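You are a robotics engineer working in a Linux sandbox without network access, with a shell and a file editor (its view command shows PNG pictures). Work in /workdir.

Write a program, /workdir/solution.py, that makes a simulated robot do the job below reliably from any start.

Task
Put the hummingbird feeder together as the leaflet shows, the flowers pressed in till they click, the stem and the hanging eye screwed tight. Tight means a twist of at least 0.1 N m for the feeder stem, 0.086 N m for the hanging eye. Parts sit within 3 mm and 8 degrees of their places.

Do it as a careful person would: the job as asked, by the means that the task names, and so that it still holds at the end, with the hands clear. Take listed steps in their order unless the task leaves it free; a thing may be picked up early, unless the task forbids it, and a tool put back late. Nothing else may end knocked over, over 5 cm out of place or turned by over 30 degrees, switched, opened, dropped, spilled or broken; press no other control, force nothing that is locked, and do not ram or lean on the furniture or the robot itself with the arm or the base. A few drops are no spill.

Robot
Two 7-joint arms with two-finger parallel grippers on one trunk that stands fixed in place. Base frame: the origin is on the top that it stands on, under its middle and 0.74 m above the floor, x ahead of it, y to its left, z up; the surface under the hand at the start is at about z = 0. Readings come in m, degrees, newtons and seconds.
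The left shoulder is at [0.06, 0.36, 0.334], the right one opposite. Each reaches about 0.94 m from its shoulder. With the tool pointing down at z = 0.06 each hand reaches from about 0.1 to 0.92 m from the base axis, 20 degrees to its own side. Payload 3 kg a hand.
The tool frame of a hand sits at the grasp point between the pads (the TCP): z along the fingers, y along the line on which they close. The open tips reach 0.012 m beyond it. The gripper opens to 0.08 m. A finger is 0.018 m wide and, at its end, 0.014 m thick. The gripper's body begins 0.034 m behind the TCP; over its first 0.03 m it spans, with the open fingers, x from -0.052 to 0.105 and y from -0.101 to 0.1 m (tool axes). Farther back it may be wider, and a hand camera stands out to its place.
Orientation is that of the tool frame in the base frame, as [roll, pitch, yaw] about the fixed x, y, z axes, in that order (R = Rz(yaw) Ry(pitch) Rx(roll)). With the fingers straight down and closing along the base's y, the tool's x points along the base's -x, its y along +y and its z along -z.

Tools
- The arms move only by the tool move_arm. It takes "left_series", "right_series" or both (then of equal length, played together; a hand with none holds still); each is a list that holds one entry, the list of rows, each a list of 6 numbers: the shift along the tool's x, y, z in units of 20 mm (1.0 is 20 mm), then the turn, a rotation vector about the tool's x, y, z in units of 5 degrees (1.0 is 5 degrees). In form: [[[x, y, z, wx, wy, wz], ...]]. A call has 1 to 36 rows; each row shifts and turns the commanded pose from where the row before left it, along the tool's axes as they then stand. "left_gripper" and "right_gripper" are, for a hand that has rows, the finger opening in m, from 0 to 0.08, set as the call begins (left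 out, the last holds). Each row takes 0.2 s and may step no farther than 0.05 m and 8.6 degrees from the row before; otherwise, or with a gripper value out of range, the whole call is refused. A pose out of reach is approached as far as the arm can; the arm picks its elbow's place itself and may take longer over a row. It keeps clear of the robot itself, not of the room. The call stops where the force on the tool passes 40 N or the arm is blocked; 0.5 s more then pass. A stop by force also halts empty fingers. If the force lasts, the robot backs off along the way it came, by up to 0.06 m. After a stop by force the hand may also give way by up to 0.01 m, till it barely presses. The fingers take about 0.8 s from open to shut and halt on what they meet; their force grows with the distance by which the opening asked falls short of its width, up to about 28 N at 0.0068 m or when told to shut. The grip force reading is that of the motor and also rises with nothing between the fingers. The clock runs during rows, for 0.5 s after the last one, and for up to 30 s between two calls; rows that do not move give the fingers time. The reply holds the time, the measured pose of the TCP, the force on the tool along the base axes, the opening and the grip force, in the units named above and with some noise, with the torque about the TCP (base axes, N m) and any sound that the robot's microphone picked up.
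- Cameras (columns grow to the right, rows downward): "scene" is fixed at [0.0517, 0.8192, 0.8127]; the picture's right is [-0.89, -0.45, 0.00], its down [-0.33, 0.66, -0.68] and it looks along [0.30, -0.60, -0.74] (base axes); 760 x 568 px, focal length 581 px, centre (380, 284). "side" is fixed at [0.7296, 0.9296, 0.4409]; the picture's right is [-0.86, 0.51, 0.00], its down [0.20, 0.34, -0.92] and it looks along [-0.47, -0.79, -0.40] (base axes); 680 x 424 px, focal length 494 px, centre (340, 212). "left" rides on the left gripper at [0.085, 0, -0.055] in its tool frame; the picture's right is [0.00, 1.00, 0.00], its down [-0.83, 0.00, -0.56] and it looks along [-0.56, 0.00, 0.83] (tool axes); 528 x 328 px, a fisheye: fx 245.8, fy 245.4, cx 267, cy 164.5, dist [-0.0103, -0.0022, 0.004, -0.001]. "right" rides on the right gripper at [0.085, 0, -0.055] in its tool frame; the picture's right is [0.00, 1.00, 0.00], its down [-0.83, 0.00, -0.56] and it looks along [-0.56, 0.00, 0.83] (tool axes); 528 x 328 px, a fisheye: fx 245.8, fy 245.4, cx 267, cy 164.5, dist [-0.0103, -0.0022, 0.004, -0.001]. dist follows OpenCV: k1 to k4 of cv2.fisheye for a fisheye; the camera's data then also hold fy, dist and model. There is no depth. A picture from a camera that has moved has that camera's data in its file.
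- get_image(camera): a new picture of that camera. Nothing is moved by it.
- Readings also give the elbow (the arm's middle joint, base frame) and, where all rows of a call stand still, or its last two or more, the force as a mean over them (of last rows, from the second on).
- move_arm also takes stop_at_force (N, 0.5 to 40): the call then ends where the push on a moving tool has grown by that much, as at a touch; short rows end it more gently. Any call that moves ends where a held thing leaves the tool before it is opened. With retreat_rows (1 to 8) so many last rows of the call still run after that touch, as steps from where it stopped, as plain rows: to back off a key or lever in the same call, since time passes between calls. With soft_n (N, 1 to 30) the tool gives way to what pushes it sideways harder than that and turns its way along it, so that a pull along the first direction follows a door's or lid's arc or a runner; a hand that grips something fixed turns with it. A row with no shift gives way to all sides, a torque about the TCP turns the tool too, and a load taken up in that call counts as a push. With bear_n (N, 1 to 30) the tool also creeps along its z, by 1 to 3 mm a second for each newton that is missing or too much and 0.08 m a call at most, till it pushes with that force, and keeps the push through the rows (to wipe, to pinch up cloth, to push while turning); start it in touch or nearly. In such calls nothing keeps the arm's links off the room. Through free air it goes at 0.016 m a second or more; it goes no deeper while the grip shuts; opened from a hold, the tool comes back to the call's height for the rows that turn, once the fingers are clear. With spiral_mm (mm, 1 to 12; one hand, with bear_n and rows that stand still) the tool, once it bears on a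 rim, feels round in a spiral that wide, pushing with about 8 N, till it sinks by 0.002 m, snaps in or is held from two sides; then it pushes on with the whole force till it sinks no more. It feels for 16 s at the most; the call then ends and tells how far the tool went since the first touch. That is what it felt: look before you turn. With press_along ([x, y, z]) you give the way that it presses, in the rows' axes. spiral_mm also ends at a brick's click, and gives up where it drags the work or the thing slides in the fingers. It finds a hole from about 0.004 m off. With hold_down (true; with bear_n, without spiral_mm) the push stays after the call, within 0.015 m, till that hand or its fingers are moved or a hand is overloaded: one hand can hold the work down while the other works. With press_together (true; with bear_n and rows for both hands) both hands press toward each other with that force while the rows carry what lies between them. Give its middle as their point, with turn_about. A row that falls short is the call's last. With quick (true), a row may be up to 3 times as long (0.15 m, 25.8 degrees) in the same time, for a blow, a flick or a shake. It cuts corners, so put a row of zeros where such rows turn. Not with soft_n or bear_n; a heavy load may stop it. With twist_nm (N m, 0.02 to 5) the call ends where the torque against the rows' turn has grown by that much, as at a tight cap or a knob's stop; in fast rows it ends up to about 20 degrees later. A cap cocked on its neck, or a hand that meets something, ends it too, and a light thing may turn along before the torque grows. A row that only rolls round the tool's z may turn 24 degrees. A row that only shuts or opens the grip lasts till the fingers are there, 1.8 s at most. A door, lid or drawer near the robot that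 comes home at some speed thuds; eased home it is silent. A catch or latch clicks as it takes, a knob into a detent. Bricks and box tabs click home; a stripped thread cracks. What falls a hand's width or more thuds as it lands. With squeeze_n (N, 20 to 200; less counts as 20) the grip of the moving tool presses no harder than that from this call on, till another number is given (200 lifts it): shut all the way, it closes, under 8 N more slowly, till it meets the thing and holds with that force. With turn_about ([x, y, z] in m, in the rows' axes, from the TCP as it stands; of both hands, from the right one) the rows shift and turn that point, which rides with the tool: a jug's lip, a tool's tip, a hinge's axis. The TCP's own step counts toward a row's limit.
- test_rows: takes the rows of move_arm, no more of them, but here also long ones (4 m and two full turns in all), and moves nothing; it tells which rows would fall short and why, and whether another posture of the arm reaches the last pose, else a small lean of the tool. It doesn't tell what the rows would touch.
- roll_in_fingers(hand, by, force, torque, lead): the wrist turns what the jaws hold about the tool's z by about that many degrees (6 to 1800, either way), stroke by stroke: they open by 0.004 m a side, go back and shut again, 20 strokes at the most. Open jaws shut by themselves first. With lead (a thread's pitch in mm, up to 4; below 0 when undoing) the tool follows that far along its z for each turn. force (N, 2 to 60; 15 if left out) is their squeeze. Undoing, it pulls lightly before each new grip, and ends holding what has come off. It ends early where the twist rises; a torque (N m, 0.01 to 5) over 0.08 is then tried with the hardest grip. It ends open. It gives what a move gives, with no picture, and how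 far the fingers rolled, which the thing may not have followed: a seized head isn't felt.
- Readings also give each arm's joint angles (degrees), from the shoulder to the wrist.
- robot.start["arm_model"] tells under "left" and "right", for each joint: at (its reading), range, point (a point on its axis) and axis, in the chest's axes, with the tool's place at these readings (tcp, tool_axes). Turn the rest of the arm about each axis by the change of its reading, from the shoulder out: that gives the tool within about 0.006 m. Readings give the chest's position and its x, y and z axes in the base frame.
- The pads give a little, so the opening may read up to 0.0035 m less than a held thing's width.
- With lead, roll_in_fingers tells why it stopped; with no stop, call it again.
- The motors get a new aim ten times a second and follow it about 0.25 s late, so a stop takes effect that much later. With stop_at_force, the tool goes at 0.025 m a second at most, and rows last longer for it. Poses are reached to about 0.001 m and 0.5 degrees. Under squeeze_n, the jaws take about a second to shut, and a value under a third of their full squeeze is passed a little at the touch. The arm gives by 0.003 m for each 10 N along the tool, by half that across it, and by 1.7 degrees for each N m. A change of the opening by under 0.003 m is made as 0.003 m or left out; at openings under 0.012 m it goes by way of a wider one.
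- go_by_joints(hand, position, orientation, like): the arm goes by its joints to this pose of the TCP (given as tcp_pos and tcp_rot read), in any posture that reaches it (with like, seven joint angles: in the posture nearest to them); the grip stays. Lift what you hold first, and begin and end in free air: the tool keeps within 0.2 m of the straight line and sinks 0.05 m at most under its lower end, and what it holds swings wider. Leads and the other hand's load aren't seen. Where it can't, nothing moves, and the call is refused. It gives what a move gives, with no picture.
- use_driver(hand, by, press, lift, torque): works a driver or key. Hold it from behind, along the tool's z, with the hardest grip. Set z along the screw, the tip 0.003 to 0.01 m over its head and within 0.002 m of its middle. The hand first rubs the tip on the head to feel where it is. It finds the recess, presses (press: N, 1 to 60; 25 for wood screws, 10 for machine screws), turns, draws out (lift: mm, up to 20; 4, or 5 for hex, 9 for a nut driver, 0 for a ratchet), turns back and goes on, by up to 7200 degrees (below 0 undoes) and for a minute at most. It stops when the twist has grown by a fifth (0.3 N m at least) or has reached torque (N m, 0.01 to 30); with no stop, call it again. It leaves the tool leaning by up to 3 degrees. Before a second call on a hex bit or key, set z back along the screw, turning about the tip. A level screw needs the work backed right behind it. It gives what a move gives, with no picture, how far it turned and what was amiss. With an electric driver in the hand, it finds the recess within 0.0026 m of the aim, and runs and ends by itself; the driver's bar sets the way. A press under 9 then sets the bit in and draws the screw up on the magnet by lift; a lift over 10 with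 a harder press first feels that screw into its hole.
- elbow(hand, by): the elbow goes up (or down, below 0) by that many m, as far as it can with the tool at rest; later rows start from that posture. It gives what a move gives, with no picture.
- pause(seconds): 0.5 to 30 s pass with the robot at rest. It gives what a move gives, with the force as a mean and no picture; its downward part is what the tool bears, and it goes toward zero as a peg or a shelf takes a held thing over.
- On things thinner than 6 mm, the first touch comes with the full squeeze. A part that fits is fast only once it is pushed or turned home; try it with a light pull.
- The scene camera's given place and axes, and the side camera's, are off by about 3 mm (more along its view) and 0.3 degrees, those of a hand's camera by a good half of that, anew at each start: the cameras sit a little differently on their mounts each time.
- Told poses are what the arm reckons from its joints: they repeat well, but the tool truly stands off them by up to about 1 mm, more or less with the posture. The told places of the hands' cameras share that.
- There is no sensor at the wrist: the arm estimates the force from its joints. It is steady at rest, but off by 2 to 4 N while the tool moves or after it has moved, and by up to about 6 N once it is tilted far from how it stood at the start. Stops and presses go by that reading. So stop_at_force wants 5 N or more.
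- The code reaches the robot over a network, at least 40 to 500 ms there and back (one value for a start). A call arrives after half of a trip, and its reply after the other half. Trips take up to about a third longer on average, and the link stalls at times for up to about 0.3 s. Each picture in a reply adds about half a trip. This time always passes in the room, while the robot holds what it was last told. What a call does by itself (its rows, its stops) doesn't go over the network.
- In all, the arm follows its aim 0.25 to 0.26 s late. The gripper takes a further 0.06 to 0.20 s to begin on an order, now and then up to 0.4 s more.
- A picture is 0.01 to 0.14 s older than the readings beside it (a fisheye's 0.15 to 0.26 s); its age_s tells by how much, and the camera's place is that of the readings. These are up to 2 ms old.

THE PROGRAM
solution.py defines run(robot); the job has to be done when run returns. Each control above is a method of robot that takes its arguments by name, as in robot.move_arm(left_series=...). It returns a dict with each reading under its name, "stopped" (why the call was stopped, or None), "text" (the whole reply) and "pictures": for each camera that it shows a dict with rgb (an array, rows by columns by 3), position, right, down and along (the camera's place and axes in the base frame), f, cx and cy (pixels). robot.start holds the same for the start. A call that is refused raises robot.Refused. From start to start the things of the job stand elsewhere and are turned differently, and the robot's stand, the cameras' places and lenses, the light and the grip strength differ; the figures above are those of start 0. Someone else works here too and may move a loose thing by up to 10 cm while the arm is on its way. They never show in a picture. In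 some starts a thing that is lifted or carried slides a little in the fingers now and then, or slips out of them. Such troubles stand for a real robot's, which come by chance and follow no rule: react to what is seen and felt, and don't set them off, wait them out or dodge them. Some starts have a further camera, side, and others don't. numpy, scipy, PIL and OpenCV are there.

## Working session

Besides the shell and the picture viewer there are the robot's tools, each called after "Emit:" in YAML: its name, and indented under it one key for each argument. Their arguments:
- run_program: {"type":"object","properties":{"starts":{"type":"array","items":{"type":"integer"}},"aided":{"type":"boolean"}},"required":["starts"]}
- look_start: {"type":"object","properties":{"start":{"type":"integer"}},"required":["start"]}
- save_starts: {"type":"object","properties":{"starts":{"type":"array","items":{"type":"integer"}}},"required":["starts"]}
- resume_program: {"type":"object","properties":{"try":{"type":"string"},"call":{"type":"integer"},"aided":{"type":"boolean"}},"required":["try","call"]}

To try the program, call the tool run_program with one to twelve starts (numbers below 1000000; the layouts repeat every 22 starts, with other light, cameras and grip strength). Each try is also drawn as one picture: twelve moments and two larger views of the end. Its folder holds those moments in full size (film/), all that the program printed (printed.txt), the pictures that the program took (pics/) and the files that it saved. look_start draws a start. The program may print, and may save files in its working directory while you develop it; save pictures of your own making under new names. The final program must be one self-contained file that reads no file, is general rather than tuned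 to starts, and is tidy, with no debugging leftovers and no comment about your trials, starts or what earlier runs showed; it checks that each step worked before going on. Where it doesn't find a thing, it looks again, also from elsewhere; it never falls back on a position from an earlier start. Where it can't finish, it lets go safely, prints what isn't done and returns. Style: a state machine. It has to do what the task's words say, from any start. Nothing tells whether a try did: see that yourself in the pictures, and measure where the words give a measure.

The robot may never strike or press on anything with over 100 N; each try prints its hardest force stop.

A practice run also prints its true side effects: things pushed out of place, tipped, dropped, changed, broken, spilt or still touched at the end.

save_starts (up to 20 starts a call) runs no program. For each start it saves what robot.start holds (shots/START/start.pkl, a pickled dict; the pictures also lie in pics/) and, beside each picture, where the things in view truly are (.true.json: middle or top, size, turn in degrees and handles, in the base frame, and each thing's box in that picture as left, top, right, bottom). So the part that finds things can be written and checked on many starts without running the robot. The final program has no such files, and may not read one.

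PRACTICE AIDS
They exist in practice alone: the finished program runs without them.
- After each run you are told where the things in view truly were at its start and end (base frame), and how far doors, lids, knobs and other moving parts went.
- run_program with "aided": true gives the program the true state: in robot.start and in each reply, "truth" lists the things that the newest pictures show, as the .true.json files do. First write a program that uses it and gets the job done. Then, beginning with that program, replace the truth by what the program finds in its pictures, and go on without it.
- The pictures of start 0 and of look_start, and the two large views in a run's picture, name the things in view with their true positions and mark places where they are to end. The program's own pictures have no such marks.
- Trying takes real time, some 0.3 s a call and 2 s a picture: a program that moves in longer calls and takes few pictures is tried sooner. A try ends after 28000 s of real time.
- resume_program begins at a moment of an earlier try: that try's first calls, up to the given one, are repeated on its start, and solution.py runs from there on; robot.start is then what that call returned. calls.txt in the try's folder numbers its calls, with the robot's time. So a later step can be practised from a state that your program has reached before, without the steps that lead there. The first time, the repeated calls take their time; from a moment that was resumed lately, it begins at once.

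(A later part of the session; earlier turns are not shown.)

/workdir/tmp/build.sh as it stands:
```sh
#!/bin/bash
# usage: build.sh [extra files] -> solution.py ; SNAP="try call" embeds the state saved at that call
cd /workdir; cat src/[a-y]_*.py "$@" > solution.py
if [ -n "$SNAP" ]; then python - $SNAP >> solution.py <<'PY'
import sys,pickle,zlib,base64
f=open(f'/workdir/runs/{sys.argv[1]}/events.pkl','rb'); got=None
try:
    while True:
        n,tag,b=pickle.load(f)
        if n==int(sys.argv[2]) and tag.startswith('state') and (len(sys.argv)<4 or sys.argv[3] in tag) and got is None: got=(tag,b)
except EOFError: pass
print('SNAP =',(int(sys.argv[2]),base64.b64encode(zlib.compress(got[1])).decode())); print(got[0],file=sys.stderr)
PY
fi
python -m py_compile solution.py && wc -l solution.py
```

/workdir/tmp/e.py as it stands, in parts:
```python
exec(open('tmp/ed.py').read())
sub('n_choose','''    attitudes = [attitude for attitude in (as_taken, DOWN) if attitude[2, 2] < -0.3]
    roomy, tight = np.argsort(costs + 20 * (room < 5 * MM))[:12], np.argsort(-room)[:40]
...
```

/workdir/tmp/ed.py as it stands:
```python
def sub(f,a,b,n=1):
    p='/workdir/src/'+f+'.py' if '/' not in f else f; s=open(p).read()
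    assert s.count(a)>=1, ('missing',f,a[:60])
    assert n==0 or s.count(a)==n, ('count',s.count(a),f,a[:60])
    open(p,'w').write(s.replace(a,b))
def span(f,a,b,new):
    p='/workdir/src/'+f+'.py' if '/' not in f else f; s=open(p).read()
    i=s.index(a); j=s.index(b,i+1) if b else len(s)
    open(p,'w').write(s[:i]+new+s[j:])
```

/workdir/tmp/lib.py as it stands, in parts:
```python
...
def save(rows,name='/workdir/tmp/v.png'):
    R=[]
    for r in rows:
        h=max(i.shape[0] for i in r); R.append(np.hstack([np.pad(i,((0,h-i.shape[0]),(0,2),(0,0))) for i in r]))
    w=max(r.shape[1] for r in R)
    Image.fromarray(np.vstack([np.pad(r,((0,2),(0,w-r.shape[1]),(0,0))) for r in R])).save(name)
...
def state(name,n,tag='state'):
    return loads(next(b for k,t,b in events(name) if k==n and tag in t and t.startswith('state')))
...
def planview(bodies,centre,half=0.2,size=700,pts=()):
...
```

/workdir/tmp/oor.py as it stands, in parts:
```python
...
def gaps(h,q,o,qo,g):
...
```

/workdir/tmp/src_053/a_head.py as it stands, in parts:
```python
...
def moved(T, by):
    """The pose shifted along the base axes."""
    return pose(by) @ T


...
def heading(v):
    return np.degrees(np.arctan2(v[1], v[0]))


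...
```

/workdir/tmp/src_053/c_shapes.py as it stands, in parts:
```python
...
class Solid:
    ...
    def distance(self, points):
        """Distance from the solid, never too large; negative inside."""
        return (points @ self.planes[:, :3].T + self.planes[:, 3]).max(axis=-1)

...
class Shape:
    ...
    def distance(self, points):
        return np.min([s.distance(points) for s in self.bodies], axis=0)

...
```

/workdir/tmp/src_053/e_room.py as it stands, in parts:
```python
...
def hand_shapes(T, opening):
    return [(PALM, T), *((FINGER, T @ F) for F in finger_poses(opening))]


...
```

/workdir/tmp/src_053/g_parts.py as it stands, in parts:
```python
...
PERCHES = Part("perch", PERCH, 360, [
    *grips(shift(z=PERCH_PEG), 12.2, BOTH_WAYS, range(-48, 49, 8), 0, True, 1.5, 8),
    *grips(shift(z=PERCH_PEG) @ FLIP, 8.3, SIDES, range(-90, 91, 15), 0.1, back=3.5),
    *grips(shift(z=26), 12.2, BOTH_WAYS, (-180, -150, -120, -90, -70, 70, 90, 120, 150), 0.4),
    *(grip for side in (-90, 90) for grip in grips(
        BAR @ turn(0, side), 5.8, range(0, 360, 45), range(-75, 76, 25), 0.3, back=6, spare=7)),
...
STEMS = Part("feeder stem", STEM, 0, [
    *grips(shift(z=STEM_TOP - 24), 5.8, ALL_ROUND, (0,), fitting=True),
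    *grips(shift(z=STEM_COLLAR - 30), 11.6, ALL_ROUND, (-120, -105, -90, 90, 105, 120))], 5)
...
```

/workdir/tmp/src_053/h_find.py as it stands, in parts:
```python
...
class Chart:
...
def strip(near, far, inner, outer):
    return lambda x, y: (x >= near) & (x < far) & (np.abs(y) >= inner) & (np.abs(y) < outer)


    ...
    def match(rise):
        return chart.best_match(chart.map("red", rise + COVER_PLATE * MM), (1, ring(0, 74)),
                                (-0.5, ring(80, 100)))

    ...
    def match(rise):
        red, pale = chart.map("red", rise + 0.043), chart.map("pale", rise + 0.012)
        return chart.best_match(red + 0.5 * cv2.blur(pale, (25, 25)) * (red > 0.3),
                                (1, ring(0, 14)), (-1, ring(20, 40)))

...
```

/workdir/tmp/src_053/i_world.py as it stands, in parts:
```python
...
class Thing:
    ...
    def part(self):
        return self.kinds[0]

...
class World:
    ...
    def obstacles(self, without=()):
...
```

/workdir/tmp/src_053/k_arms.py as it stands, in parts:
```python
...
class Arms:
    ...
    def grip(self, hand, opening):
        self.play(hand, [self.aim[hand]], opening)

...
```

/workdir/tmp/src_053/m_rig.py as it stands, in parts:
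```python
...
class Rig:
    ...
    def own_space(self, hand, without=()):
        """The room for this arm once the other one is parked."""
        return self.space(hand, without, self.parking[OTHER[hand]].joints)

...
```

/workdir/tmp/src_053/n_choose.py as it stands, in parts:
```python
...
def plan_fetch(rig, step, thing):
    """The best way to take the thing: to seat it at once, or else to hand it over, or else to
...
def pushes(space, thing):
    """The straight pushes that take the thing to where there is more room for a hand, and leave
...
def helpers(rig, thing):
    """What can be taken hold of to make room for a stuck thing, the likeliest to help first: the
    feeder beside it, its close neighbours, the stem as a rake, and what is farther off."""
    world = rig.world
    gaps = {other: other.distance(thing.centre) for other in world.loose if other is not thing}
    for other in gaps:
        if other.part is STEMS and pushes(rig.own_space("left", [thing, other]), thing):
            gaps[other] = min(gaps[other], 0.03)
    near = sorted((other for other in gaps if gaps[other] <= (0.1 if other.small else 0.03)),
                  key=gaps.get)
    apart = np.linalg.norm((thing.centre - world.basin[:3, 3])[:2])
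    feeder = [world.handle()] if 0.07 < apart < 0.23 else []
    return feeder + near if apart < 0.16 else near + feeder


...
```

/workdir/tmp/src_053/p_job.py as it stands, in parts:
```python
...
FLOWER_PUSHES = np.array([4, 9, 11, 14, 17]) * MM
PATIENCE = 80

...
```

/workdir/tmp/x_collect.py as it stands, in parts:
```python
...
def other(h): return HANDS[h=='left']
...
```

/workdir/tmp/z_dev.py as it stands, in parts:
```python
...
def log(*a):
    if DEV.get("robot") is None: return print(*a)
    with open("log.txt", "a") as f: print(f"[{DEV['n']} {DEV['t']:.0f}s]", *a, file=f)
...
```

View /workdir/tmp/v.png

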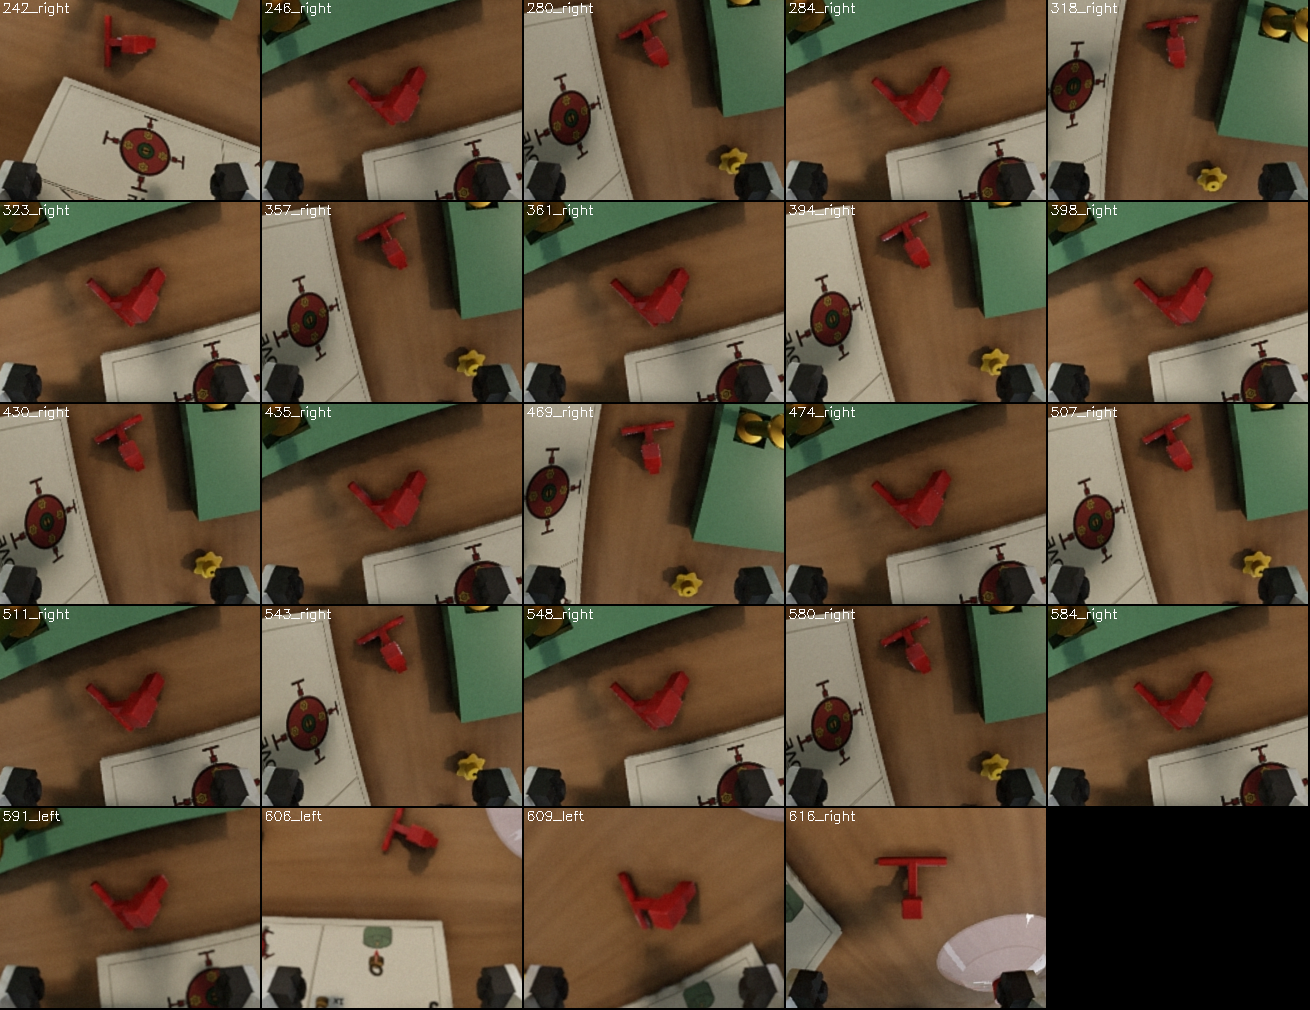

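```bash
cd /workdir; export OMP_NUM_THREADS=1 OPENBLAS_NUM_THREADS=1; for d in runs/052_start462 runs/050_start440 runs/044_start396; do echo $d; grep -v "  fit" $d/log.txt | grep -A4 "0.48, -0.13" | grep -v survey | cut -c1-130 | head -8; done; cat src/g_parts.py; grep -n "LEAFLET" -A3 src/c_shapes.py | head -40
```

```text
runs/052_start462
[77 134s] INSPECT -> FETCH ('perch', array([ 0.48, -0.13,  0.01]), 'tilt 36') cpu 1
[87 155s] FETCH SETBACK the fingers missed the perch 
[91 161s] RECOVER -> SURVEY  cpu 0
[114 193s] SURVEY -> CHOOSE  cpu 12
runs/050_start440
[68 97s] INSPECT -> FETCH ('perch', array([ 0.48, -0.13,  0.01]), 'tilt 36') cpu 1
[78 117s] FETCH SETBACK the fingers missed the perch 
[82 123s] RECOVER -> SURVEY  cpu 0
[106 155s] SURVEY -> CHOOSE  cpu 10
runs/044_start396
[70 87s] INSPECT -> FETCH ('perch', array([ 0.48, -0.13,  0.01]), 'tilt 35') cpu 1
[70 87s] FETCH -> MAKE_ROOM right cpu 2
[70 87s] MAKE_ROOM -> CHOOSE  cpu 0
[70 87s] CHOOSE -> INSPECT  cpu 0
[77 101s] INSPECT -> FETCH ('perch', array([ 0.34, -0.38,  0.01]), 'tilt 89') cpu 2
--
[182 242s] INSPECT -> FETCH ('perch', array([ 0.48, -0.13,  0.01]), 'tilt 35') cpu 1
[182 242s] FETCH -> MAKE_ROOM right cpu 2


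# --------------------------------------------------------------------------------------------
# The parts of the kit and the ways to hold them
# --------------------------------------------------------------------------------------------

class Grip:
    """The tool's pose in the frame of the part, the width between the pads, and a rating. With a
    fitting grip the part can be seated; it still holds if the tool stays back by spare."""

    def __init__(self, T, width, cost, fitting, spare):
        self.T, self.width, self.cost, self.fitting, self.spare = T, width, cost, fitting, spare

    def backed(self, by):
        return Grip(self.T @ shift(z=-by), self.width, self.cost + 80 * by, self.fitting, 0.0)


def grips(at, width, spins, leans, cost=0.0, fitting=False, back=None, spare=4, skew=np.eye(4)):
    """Grips that come down the z axis of the frame at (mm) and close along its y, spun about
    that z and leaning about that y. With back, the finger tips stay that far above its origin."""
    found = []
    for spin, lean in product(spins, leans):
        T = turn(1, lean) @ DOWN @ shift(z=-3 * MM * abs(np.sin(np.radians(lean))))
        if back is not None:
            T[2, 3] = (back + max(-12 * T[2, 2], -4) + 9 * abs(T[2, 0])) * MM
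        T = pose(at[:3, 3] * MM, at[:3, :3]) @ turn(2, spin) @ T @ skew
        found.append(Grip(T, width * MM, cost + 0.25 * (min(abs(lean), 60) / 45) ** 2, fitting,
                          spare * MM))
    return found


def orientations(period, step, most_tilt):
    """Turns that cover all the ways in which a part with this symmetry about z can lie."""
    count = int(41253 / step ** 2)
    tilts = np.degrees(np.arccos(np.linspace(1, -1, count)))
    leanings = (turn(2, np.arange(count) * 137.508) @ turn(1, tilts)
                @ turn(2, np.arange(count) * -137.508))[tilts <= most_tilt]
    rolls = turn(2, np.arange(0, max(period, 1), step))
    return (leanings[:, None] @ rolls).reshape(-1, 4, 4)


class Part:
    """A kind of part. Its outline is the same after a turn of period degrees about its z (0: any
    turn); twists are the turns that only its holes tell apart."""

    def __init__(self, name, shape, period, holds, step=15, most_tilt=180, twists=(), slide=0.0):
        self.name, self.shape, self.period, self.grips = name, shape, period, holds
        self.turns = orientations(period, step, most_tilt)[:, :3, :3].astype(np.float32)
        self.twists = twists
        self.slide = slide * MM
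        self.cell = max(np.linalg.norm(s.corners - shape.middle, axis=1).max()
                        for s in shape.solids) / 14
        self.dots = (thinned(np.concatenate([s.surface(self.cell) for s in shape.solids]),
                             0.8 * self.cell) - shape.middle).astype(np.float32)


ALL_ROUND, BOTH_WAYS, SIDES = range(0, 360, 15), (0, 180), (0, 90, 180, 270)
COARSE_ROUND = range(0, 360, 30)
FLIP = turn(0, 180)
BAR = shift(PERCH_BAR_X, 0, PERCH_BAR_Z)

BASINS = Part("feeder basin", BASIN, 90, grips(
    shift(z=BASIN_RIM), 16, SIDES, range(-30, 31, 15), fitting=True, back=4), 30, 0)

PERCHES = Part("perch", PERCH, 360, [
    *grips(shift(z=PERCH_PEG), 12.2, BOTH_WAYS, range(-48, 49, 8), 0, True, 1.5, 8),
    *grips(shift(z=PERCH_PEG) @ FLIP, 8.3, SIDES, range(-90, 91, 15), 0.1, back=3.5),
    *grips(shift(z=26), 12.2, BOTH_WAYS, (-180, -150, -120, -90, -70, 70, 90, 120, 150), 0.4),
    *(grip for side in (-90, 90) for grip in grips(
        BAR @ turn(0, side), 5.8, range(0, 360, 45), range(-75, 76, 25), 0.3, back=6, spare=7)),
    *grips(BAR, 44, BOTH_WAYS, range(-180, 180, 20), 1.2, spare=9)])

FLOWERS = Part("feeding flower", FLOWER, 60, [
    *grips(shift(z=FLOWER_DISC), 13.4, ALL_ROUND, range(-50, 51, 10), fitting=True, back=0.8),
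    *grips(shift(z=FLOWER_PEG) @ FLIP, 8, COARSE_ROUND, range(-90, 91, 15), 0.1, back=1),
    *grips(shift(z=FLOWER_DISC), 13.4, COARSE_ROUND, (-90, -70, 70, 90), 0.5, back=0.8)])

COVERS = Part("feeder cover", COVER, 0, grips(
    shift(z=COVER_PLATE), 34, ALL_ROUND, range(-40, 41, 10), fitting=True, back=2), 7, 45,
    turn(2, np.arange(0, 90, 3)))

STEMS = Part("feeder stem", STEM, 0, [
    *grips(shift(z=STEM_TOP - 24), 5.8, ALL_ROUND, (0,), fitting=True),
    *grips(shift(z=STEM_COLLAR - 30), 11.6, ALL_ROUND, (-120, -105, -90, 90, 105, 120))], 5)

GUARDS = Part("rain guard", GUARD, 0, [
    *grips(shift(z=GUARD_DOME), 29.8, ALL_ROUND, (-48, 48), fitting=True, back=2),
    *grips(shift(z=GUARD_DOME), 29.8, ALL_ROUND, (-24, 0, 24), 1.0, True, 2)],
    most_tilt=45, slide=38)

BEADS = Part("bead", BEAD, 0, [
    *(grip for at in (np.eye(4), shift(z=BEAD_TOP) @ FLIP) for grip in grips(
        at, 24.8, COARSE_ROUND, (-20, 0, 20), fitting=at[2, 2] > 0, back=2)),
    *grips(shift(z=BEAD_TOP / 2), 24.8, COARSE_ROUND, (-90, -60, 60, 90), 0.3),
    *grips(shift(z=BEAD_TOP / 2) @ turn(0, 90), 18, (0,), COARSE_ROUND, 0.3)],
    twists=orientations(0, 12, 90), slide=20)

MOATS = Part("ant moat", MOAT, 0, [
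    *grips(np.eye(4), 51.6, ALL_ROUND, range(-30, 31, 15), fitting=True, back=6),
    *grips(shift(z=MOAT_RIM) @ FLIP, 51.2, COARSE_ROUND, (-30, 0, 30), 0.1, back=10),
    *grips(shift(z=14), 51.4, COARSE_ROUND, (-120, -90, -60, 60, 90, 120), 0.2)], slide=5)

EYES = Part("hanging eye", EYE, 180, [
    *grips(shift(z=EYE_NUT), 4.2, BOTH_WAYS, (0,), fitting=True, back=2.5),
    *grips(shift(z=EYE_NUT) @ FLIP, 24, COARSE_ROUND, range(-120, 121, 15), back=0.5),
    *grips(shift(z=EYE_RING_Z + 3), 4.2, BOTH_WAYS, (-90, -60, -30, 30, 60, 90), 0.5)])


class Thread:
    """How many turns a part takes, the grips to run it down with, and those to tighten it with.
    The pads slip at about the squeeze times half the width that they hold, and that has to be
    well over the twist that counts as tight: 0.3 N m at the stem's collar and at the eye's nut."""

    def __init__(self, turns, running, firm):
        self.degrees, self.running, self.firm = 360.0 * turns, running, firm


PITCH = 0.9 * MM
LIGHT_SQUEEZE, THREAD_SQUEEZE, FULL_SQUEEZE = 20, 28, 200
EYE_NUT_GRIPS = grips(shift(z=EYE_NUT - 1.5), 24, COARSE_ROUND, (0,), spare=0)
EYE_THREAD = Thread(6, EYE_NUT_GRIPS, EYE_NUT_GRIPS)
STEM_THREAD = Thread(4, grips(shift(z=STEM_TOP - 22), 5.8, COARSE_ROUND, (0,), spare=0),
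                     grips(shift(z=STEM_COLLAR - 1.6), 21.4, ALL_ROUND, (50, 60), spare=0))


class Step:
    """A step of the leaflet: the part goes to each of the places, given in the frame of the base.
    It may be spun by these turns. Depth above its seat it first could touch, and entered above
    it, it can no longer fall off (all in mm)."""

    def __init__(self, part, base, places, spins, depth, entered, thread=None):
        self.part, self.base, self.spins, self.thread = part, base, spins, thread
        self.places = [pose(T[:3, 3] * MM, T[:3, :3]) for T in places]
        self.depth, self.entered = depth * MM, entered * MM


ANY_SPIN = list(turn(2, np.arange(0, 360, 20)))
FLOWER_SINKS = 8.0
GUARD_SEAT = 46.0
BEAD_SEAT = GUARD_SEAT + GUARD_TOP
MOAT_SEAT = BEAD_SEAT + BEAD_TOP
EYE_SEAT = 142.7

STEPS = [
    Step(PERCHES, BASIN, PERCH_SEATS, [np.eye(4)], PERCH_PEG, 13),
    Step(COVERS, BASIN, [shift(z=BASIN_RIM)], QUARTERS, STUD_TOP - BASIN_RIM, 17),
    Step(FLOWERS, COVER, [Q @ shift(PORT_RADIUS, 0, COVER_PLATE - FLOWER_SINKS) for Q in QUARTERS],
         ANY_SPIN, FLOWER_SINKS + 1, 5.5),
    Step(STEMS, COVER, [shift(z=POST_TOP - BASIN_RIM)], ANY_SPIN, STUD_TOP - POST_TOP, 6,
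         STEM_THREAD),
    Step(GUARDS, STEM, [shift(z=GUARD_SEAT)], ANY_SPIN, STEM_TOP - GUARD_SEAT, 67),
    Step(BEADS, STEM, [shift(z=BEAD_SEAT)], ANY_SPIN, STEM_TOP - BEAD_SEAT, 48),
    Step(MOATS, STEM, [shift(z=MOAT_SEAT)], ANY_SPIN, STEM_TOP - MOAT_SEAT, 31),
    Step(EYES, MOAT, [shift(z=EYE_SEAT - MOAT_SEAT)], ANY_SPIN, STEM_TOP - EYE_SEAT, 6.9,
         EYE_THREAD)]
219:LEAFLET_DEPTH = 193.0
220:LEAFLET = Shape("pale", [Solid([(x, y, z) for y in (-210, 210) for x, z in (
221:    (0, 0), (0, 4), (150, 265), (155, 265), (LEAFLET_DEPTH, 0))])], spacing=30)
```

```bash
cd /workdir; export OMP_NUM_THREADS=1 OPENBLAS_NUM_THREADS=1; grep -v "  fit" runs/044_start396/log.txt | awk -F'[][ ]' '$2>=180 && $2<=300' | grep -v survey | cut -c1-110 | head -24; echo; for d in runs/052_start462 runs/050_start440; do awk '$1>=69 && $1<=88' $d/moves.txt | grep move_arm | cut -c1-150 | tail -4;  grep -v "  fit" $d/log.txt | grep "INSPECT -> FETCH ('perch" -A1 | cut -c1-100 | grep -v '^--'; done; cat > tmp/t117.py <<'E'
exec(open('/workdir/tmp/lib.py').read())
job=state('052_start462',77,'fetch'); w=job.world; rig=job.rig; t=job.thing
print(t.T, w.leaflet[:3,3],heading(w.leaflet[:,0]),w.block[:3,3],w.edge)
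p=plan_fetch(rig,job.step,t); T=t.T@p.grip.T
print(p.hand,p.onward.__name__,p.grip.width,p.grip.fitting,p.cost,p.opening,T)
Image.fromarray(planview(w.obstacles()[:-3]+hand_shapes(T,p.opening),t.centre,0.25,600)).save('/workdir/tmp/v.png')
E
python tmp/t117.py
```

```text
[182 242s] INSPECT -> FETCH ('perch', array([ 0.48, -0.13,  0.01]), 'tilt 35') cpu 1
[182 242s] FETCH -> MAKE_ROOM right cpu 2
[182 242s] MAKE_ROOM -> INSPECT  cpu 0
[190 254s] INSPECT -> FETCH ('feeder stem', array([ 0.41, -0.17,  0.05]), 'tilt 0') cpu 1
[203 274s] FETCH -> PUT_DOWN left cpu 1
[209 282s] PUT_DOWN -> INSPECT  cpu 0
[216 290s] INSPECT -> CHOOSE ('feeder stem', array([0.44, 0.17, 0.04]), 'tilt 0') cpu 2
[216 290s] CHOOSE -> INSPECT  cpu 0
[223 300s] INSPECT -> FETCH ('perch', array([ 0.48, -0.13,  0.01]), 'tilt 36') cpu 1
[235 315s] FETCH -> PUT_DOWN left cpu 1
[241 324s] PUT_DOWN -> INSPECT  cpu 0
[247 331s] INSPECT -> FETCH ('perch', array([0.34, 0.02, 0.01]), 'tilt 36') cpu 2
[262 354s] FETCH -> ALIGN right cpu 1
[274 368s] ALIGN -> INSERT  cpu 2
[275 370s] INSERT -> RELEASE  cpu 0
[278 374s] RELEASE -> CHECK  cpu 0
[281 374s] CHECK -> CHOOSE  cpu 0
[281 374s] CHOOSE -> REVIEW  cpu 0
[292 391s] REVIEW -> CHOOSE  cpu 0
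[292 391s] CHOOSE -> INSPECT  cpu 0

85 move_arm left {'left_gripper': 0.065} [ 481.9 -138.4   43.4] F [ 0.4 -2.2  0.3] M [0.29 0.17 0.17] gap 65.0 0.2  
86 move_arm left {'stop_at_force': 10} [ 481.8 -138.3   13.6] F [-1.1 -2.2  1.1] M [ 0.1  -0.07  0.17] gap 65.0 0.0  
87 move_arm left {'squeeze_n': 20, 'left_gripper': 0.0} [ 482.  -138.5   13.3] F [-0.6 -2.3  0.4] M [0.14 0.08 0.01] gap 0.0 3.7  
88 move_arm left {} [ 482.  -138.5   13.3] F [-0.6 -2.3  0.3] M [0.14 0.08 0.01] gap 0.0 3.4  
[36 68s] INSPECT -> FETCH ('perch', array([ 0.34, -0.11,  0.03]), 'tilt 3') cpu 2
[51 94s] FETCH -> ALIGN right cpu 2
[77 134s] INSPECT -> FETCH ('perch', array([ 0.48, -0.13,  0.01]), 'tilt 36') cpu 1
[87 155s] FETCH SETBACK the fingers missed the perch 
[121 215s] INSPECT -> FETCH ('perch', array([ 0.46, -0.11,  0.01]), 'tilt 90') cpu 1
[133 242s] FETCH -> PUT_DOWN right cpu 7
[146 261s] INSPECT -> FETCH ('perch', array([0.32, 0.02, 0.01]), 'tilt 91') cpu 1
[157 280s] FETCH -> HAND_OVER right cpu 2
[169 298s] INSPECT -> FETCH ('perch', array([0.35, 0.08, 0.01]), 'tilt 90') cpu 3
[180 318s] FETCH -> HAND_OVER right cpu 2
[227 391s] INSPECT -> FETCH ('perch', array([ 0.34, -0.38,  0.01]), 'tilt 89') cpu 3
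[241 422s] FETCH -> HAND_OVER left cpu 4
[289 501s] INSPECT -> FETCH ('perch', array([ 0.41, -0.38,  0.01]), 'tilt 35') cpu 2
[300 518s] FETCH -> ALIGN right cpu 1
79 move_arm left {} [ 483.  -138.2   14.3] F [1.5 1.7 0. ] M [-0.26  0.2   0.11] gap 0.0 5.9  
80 move_arm left {'left_gripper': 0.008} [ 483.1 -138.2   14.2] F [1.5 1.8 0. ] M [-0.26  0.19  0.1 ] gap 8.0 0.0  
81 move_arm left {'stop_at_force': 15} [ 482.7 -137.6   59.4] F [ 1.   0.7 -0.3] M [-0.13  0.29 -0.08] gap 8.0 0.3  
82 move_arm left {'left_gripper': 0.08} [ 482.6 -137.7   59.3] F [ 1.2  0.7 -0.2] M [-0.13  0.31 -0.08] gap 80.0 0.0  
[31 49s] INSPECT -> FETCH ('perch', array([ 0.34, -0.11,  0.03]), 'tilt 2') cpu 2
[42 63s] FETCH -> ALIGN right cpu 1
[68 97s] INSPECT -> FETCH ('perch', array([ 0.48, -0.13,  0.01]), 'tilt 36') cpu 1
[78 117s] FETCH SETBACK the fingers missed the perch 
[113 174s] INSPECT -> FETCH ('perch', array([ 0.46, -0.12,  0.01]), 'tilt 91') cpu 1
[125 196s] FETCH -> PUT_DOWN right cpu 6
[138 214s] INSPECT -> FETCH ('perch', array([0.32, 0.02, 0.01]), 'tilt 89') cpu 1
[149 233s] FETCH -> HAND_OVER right cpu 3
[197 303s] INSPECT -> FETCH ('perch', array([ 0.34, -0.38,  0.01]), 'tilt 90') cpu 2
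[211 330s] FETCH -> HAND_OVER left cpu 3
[260 402s] INSPECT -> FETCH ('perch', array([ 0.41, -0.38,  0.01]), 'tilt 36') cpu 1
[271 419s] FETCH -> PUT_DOWN right cpu 2
[284 438s] INSPECT -> FETCH ('perch', array([0.32, 0.02, 0.01]), 'tilt 36') cpu 1
[299 462s] FETCH -> ALIGN left cpu 1
[[ 0.26  0.95  0.2   0.48]
 [-0.77  0.32 -0.55 -0.11]
 [-0.59 -0.01  0.81  0.  ]
 [ 0.    0.    0.    1.  ]] [0.54 0.03 0.  ] -1.1046425429212308 [ 0.33 -0.21  0.  ] 0.7940000000000008
left plan_laying 0.049 False 4.890377872883237 0.065 [[-0.97  0.26  0.    0.48]
 [ 0.26  0.97  0.   -0.14]
 [-0.   -0.   -1.    0.01]
 [ 0.    0.    0.    1.  ]]
```

View /workdir/tmp/v.png

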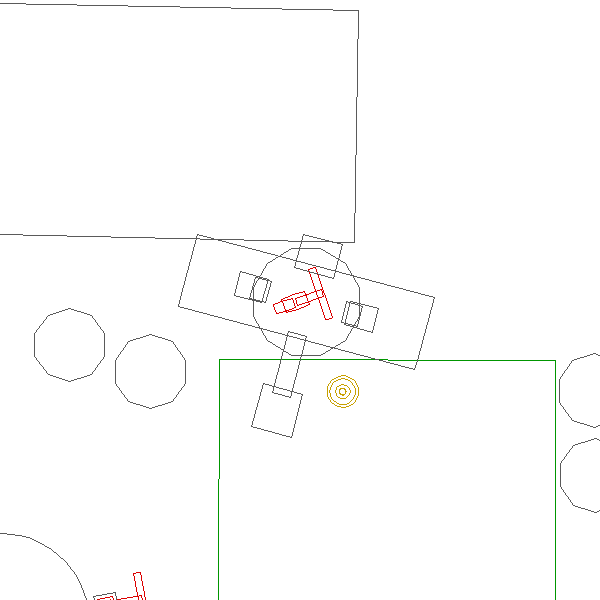

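```bash
cd /workdir; export OMP_NUM_THREADS=1 OPENBLAS_NUM_THREADS=1; cat > tmp/t118.py <<'E'
exec(open('/workdir/tmp/lib.py').read())
rs=np.random.default_rng(0)
for k in range(14):
    job=state('052_start462',77,'fetch'); w=job.world; rig=job.rig; t=job.thing
    w.loose=[o for o in w.loose if o is t or o.part is not PERCHES]
    d=rs.normal(0,0.003,2); w.leaflet=moved(w.leaflet,(*d,0)); t.T=moved(t.T,(*rs.normal(0,0.0007,2),0))
    for o in w.loose:
        if o is not t: o.T=moved(o.T,(*rs.normal(0,0.002,2),0))
    stem=next(o for o in w.loose if o.part is STEMS)
    p=plan_fetch(rig,job.step,t)
    print(k,d,p and (p.hand,p.grip.width,round(p.cost,1)),'stem gap %.3f'%stem.distance(t.centre),'pushes',len(pushes(rig.own_space('left',[t,stem]),t)),[(o.part.name,round(o.distance(t.centre),2)) for o in helpers(rig,t)],flush=True)
E
python tmp/t118.py
```

```text
0 [ 0. -0.] ('left', np.float64(0.049), np.float64(4.9)) stem gap 0.073 pushes 0 []
1 [0. 0.] ('left', np.float64(0.049), np.float64(4.9)) stem gap 0.070 pushes 0 []
2 [0.01 0.  ] ('left', np.float64(0.049), np.float64(4.7)) stem gap 0.069 pushes 0 []
3 [ 0. -0.] ('left', np.float64(0.049), np.float64(4.9)) stem gap 0.072 pushes 0 []
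4 [ 0. -0.] ('left', np.float64(0.049), np.float64(5.0)) stem gap 0.069 pushes 0 []
5 [0. 0.] ('left', np.float64(0.049), np.float64(4.9)) stem gap 0.072 pushes 0 []
6 [ 0. -0.] ('left', np.float64(0.049), np.float64(4.9)) stem gap 0.071 pushes 0 []
7 [0. 0.] ('left', np.float64(0.049), np.float64(4.8)) stem gap 0.073 pushes 0 []
8 [ 0. -0.] ('left', np.float64(0.049), np.float64(4.7)) stem gap 0.073 pushes 0 []
9 [-0. -0.] ('left', np.float64(0.049), np.float64(4.9)) stem gap 0.071 pushes 0 []
10 [ 0. -0.] ('left', np.float64(0.049), np.float64(4.9)) stem gap 0.073 pushes 0 []
11 [-0.  0.] ('left', np.float64(0.049), np.float64(4.7)) stem gap 0.073 pushes 0 []
12 [-0.  0.] ('left', np.float64(0.049), np.float64(5.0)) stem gap 0.070 pushes 0 []
13 [ 0. -0.] ('left', np.float64(0.049), np.float64(4.9)) stem gap 0.071 pushes 0 []
```

```bash
cd /workdir; export OMP_NUM_THREADS=1 OPENBLAS_NUM_THREADS=1; cat > tmp/e1.py <<'E'
exec(open('tmp/ed.py').read())
sub('n_choose','''    near = sorted((other for other in gaps if gaps[other] <= (0.1 if other.small else 0.03)),
                  key=gaps.get)
''','''    nearest = sorted((other for other in gaps if gaps[other] < 0.14), key=gaps.get)
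    near = [other for other in nearest if gaps[other] <= (0.1 if other.small else 0.03)]
''')
sub('n_choose','''    return feeder + near if apart < 0.16 else near + feeder
''','''    near += [other for other in nearest if other not in near and (other.part is STEMS or not near)]
    return feeder + near if apart < 0.16 else near + feeder
''')
E
python tmp/e1.py; grep -n "^def helpers" -A18 src/n_choose.py; python tmp/t118.py | head -3; sed -n 228,258p runs/053_start484/calls.txt | tr '\n' ';'; tmp/build.sh tmp/z_dev.py
```

```text
304:def helpers(rig, thing):
305-    """What can be taken hold of to make room for a stuck thing, the likeliest to help first: the
306-    feeder beside it, its close neighbours, the stem as a rake, and what is farther off."""
307-    world = rig.world
308-    gaps = {other: other.distance(thing.centre) for other in world.loose if other is not thing}
309-    for other in gaps:
310-        if other.part is STEMS and pushes(rig.own_space("left", [thing, other]), thing):
311-            gaps[other] = min(gaps[other], 0.03)
312-    nearest = sorted((other for other in gaps if gaps[other] < 0.14), key=gaps.get)
313-    near = [other for other in nearest if gaps[other] <= (0.1 if other.small else 0.03)]
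314-    apart = np.linalg.norm((thing.centre - world.basin[:3, 3])[:2])
315-    feeder = [world.handle()] if 0.07 < apart < 0.23 else []
316-    near += [other for other in nearest if other not in near and (other.part is STEMS or not near)]
317-    return feeder + near if apart < 0.16 else near + feeder
318-
319-
320-def plan_sweep(rig, step, hand, load):
321-    """How the hand can push the stuck thing into the open with the nut of the stem that it holds.
322-    The nut's low edge aims a little inside of the thing's middle, so that the thing slides off
0 [ 0. -0.] ('left', np.float64(0.049), np.float64(4.9)) stem gap 0.073 pushes 0 [('feeder stem', np.float64(0.07)), ('feeding flower', np.float64(0.11))]
1 [0. 0.] ('left', np.float64(0.049), np.float64(4.9)) stem gap 0.070 pushes 0 [('feeder stem', np.float64(0.07)), ('feeding flower', np.float64(0.11))]
2 [0.01 0.  ] ('left', np.float64(0.049), np.float64(4.7)) stem gap 0.069 pushes 0 [('feeder stem', np.float64(0.07)), ('feeding flower', np.float64(0.11))]
228 338.5 s pause;229 338.6 s get_image;230 341.6 s go_by_joints;231 342.6 s go_by_joints;232 343.7 s pause;233 343.8 s get_image;234 345.8 s go_by_joints;235 346.9 s pause;236 347.0 s get_image;237 348.7 s go_by_joints;238 349.8 s pause;239 349.9 s get_image;240 363.6 s go_by_joints;241 364.6 s pause;242 364.8 s get_image;243 367.8 s go_by_joints;244 368.9 s go_by_joints;245 370.0 s pause;246 370.1 s get_image;247 374.7 s move_arm;248 375.4 s move_arm;249 377.8 s move_arm;250 378.6 s move_arm;251 379.9 s go_by_joints;252 382.5 s go_by_joints;253 384.9 s go_by_joints;254 385.9 s pause;255 386.0 s get_image;256 389.3 s go_by_joints;257 390.4 s pause;258 390.5 s get_image;3353 solution.pyTraceback (most recent call last):
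  File "/workdir/tmp/t118.py", line 11, in <module>
    print(k,d,p and (p.hand,p.grip.width,round(p.cost,1)),'stem gap %.3f'%stem.distance(t.centre),'pushes',len(pushes(rig.own_space('left',[t,stem]),t)),[(o.part.name,round(o.distance(t.centre),2)) for o in helpers(rig,t)],flush=True)
    ~~~~~^^^^^^^^^^^^^^^^^^^^^^^^^^^^^^^^^^^^^^^^^^^^^^^^^^^^^^^^^^^^^^^^^^^^^^^^^^^^^^^^^^^^^^^^^^^^^^^^^^^^^^^^^^^^^^^^^^^^^^^^^^^^^^^^^^^^^^^^^^^^^^^^^^^^^^^^^^^^^^^^^^^^^^^^^^^^^^^^^^^^^^^^^^^^^^^^^^^^^^^^^^^^^^^^^^^^^^^^^^^^^^^^^
BrokenPipeError: [Errno 32] Broken pipe
Exception ignored on flushing sys.stdout:
BrokenPipeError: [Errno 32] Broken pipe
```

```bash
cd /workdir; export OMP_NUM_THREADS=1 OPENBLAS_NUM_THREADS=1; cat > tmp/e1.py <<'E'
exec(open('tmp/ed.py').read())
sub('n_choose','''    near = [other for other in nearest if gaps[other] <= (0.1 if other.small else 0.03)]
''','''    near = [other for other in nearest
            if other.part is STEMS or gaps[other] <= (0.1 if other.small else 0.03)] or nearest
''')
sub('n_choose','''    near += [other for other in nearest if other not in near and (other.part is STEMS or not near)]
''','')
E
python tmp/e1.py; tmp/build.sh tmp/z_dev.py; cat > tmp/t119.py <<'E'
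import glob,re,sys,collections
C=collections.Counter()
for d in sorted(g for p in sys.argv[1:] for g in glob.glob('runs/%s_start*'%p)):
    n=int(d.split('start')[1]); eff=0; worst=(0,''); S=[]; last=''
    for l in open(d+'/log.txt'):
        m=re.match(r'\[(\d+) (\d+)s\] ([A-Z_]+) (->|SETBACK) (.*)',l)
        if not m: continue
        eff+=1
        if m[3]=='INSPECT' and '(' in m[5]: last=re.sub(r"array|[\[\]() ']",'',m[5][m[5].find('('):m[5].rfind(')')])
        if m[4]=='SETBACK': S.append('%s@%s:%s'%(m[3],m[1],m[5].strip()[:44])); C[m[3]+':'+m[5].strip()[:60]]+=1
        if eff>worst[0]: worst=(eff,last)
        if (m[3] in('CHECK','CHECK_SCREW') and m[5].startswith('CHOOSE')): eff=0
    if worst[0]>=24: print(d[5:],'L%d'%(n%22),worst,S[:6])
print(*C.most_common(),sep='\n')
E
python tmp/t119.py 044 050 052
```

```text
3353 solution.py
044_start386 L12 (37, 'perch,0.47,-0.16,0.01,tilt36') ['CHOOSE@403:no perch is to be seen']
044_start396 L0 (27, 'feedingflower,0.23,-0.38,0.01,tilt0') ['CHOOSE@569:no feeding flower is to be seen', 'INSERT@973:the bead does not go into its place', 'INSERT@1073:the bead does not go into its place', 'INSERT@1185:the bead does not go into its place', 'SCREW@1628:the hand has no room to turn the hanging eye']
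050_start430 L12 (54, 'perch,0.47,-0.17,0.01,tilt35') ['CHOOSE@266:no perch is to be seen', 'CHOOSE@351:no perch is to be seen', 'PUT_DOWN@397:the right arm has no way for its next move', 'PUT_DOWN@397:the right arm has no way for its next move', 'INSPECT@605:the feeding flower cannot be made out', 'REVIEW@734:the arms find no place to look from']
050_start440 L0 (27, 'feedingflower,0.23,-0.37,0.01,tilt0') ['FETCH@78:the fingers missed the perch', 'CHOOSE@604:no feeding flower is to be seen']
050_start452 L12 (32, 'perch,0.47,-0.15,0.01,tilt36') ['CHOOSE@262:no perch is to be seen', 'CHOOSE@353:no perch is to be seen', 'PUT_DOWN@400:the right arm has no way for its next move', 'INSPECT@602:the feeding flower cannot be made out', 'REVIEW@730:the arms find no place to look from']
052_start459 L19 (28, 'feederstem,0.41,-0.2,0.05,tilt0') ['INSPECT@727:the rain guard cannot be made out']
052_start460 L20 (80, 'hangingeye,0.47,0.72,0.01,tilt90') ['INSERT@530:the feeding flower has left the fingers', 'HAND_OVER@999:the hanging eye has left the fingers', 'CHOOSE@1048:no hanging eye is to be seen', 'CHOOSE@1097:no hanging eye is to be seen', 'CHOOSE@1146:no hanging eye is to be seen', 'CHOOSE@1195:no hanging eye is to be seen']
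052_start472 L10 (34, 'perch,0.21,-0.64,0.01,tilt35') ['FETCH@154:the fingers met something at the perch', 'FETCH@193:the fingers met something at the perch', 'INSPECT@299:the perch cannot be made out', 'INSPECT@1073:the ant moat cannot be made out']
052_start474 L12 (34, 'perch,0.48,-0.15,0.01,tilt35') ['CHOOSE@245:no perch is to be seen', 'INSPECT@332:the perch cannot be made out']
('CHOOSE:no hanging eye is to be seen', 24)
('CHOOSE:no perch is to be seen', 6)
('PUT_DOWN:the right arm has no way for its next move', 5)
('INSPECT:the feeding flower cannot be made out', 4)
('CHOOSE:no feeding flower is to be seen', 3)
('INSERT:the bead does not go into its place', 3)
('REVIEW:the arms find no place to look from', 3)
('FETCH:the fingers missed the perch', 3)
('INSPECT:the rain guard cannot be made out', 3)
('FETCH:the perch has left the fingers', 2)
('INSERT:the feeding flower has left the fingers', 2)
('ALIGN:the perch has left the fingers', 2)
('FETCH:the fingers met something at the perch', 2)
('INSPECT:the perch cannot be made out', 2)
('SCREW:the hand has no room to turn the hanging eye', 1)
('HAND_OVER:the perch has left the fingers', 1)
('FETCH:the fingers missed the feeder cover', 1)
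('ALIGN:the feeder cover has left the fingers', 1)
('PUT_DOWN:the hanging eye has left the fingers', 1)
('PUT_DOWN:the feeding flower has left the fingers', 1)
('FETCH:the feeding flower has left the fingers', 1)
('HAND_OVER:the hanging eye has left the fingers', 1)
('INSPECT:the ant moat cannot be made out', 1)
```

```bash
cd /workdir; sed -i 's/^PATIENCE = 80/PATIENCE = 120/' src/p_job.py; tmp/build.sh tmp/z_dev.py; rm -rf tmp/src_054; cp -r src tmp/src_054
```

```text
3353 solution.py
```

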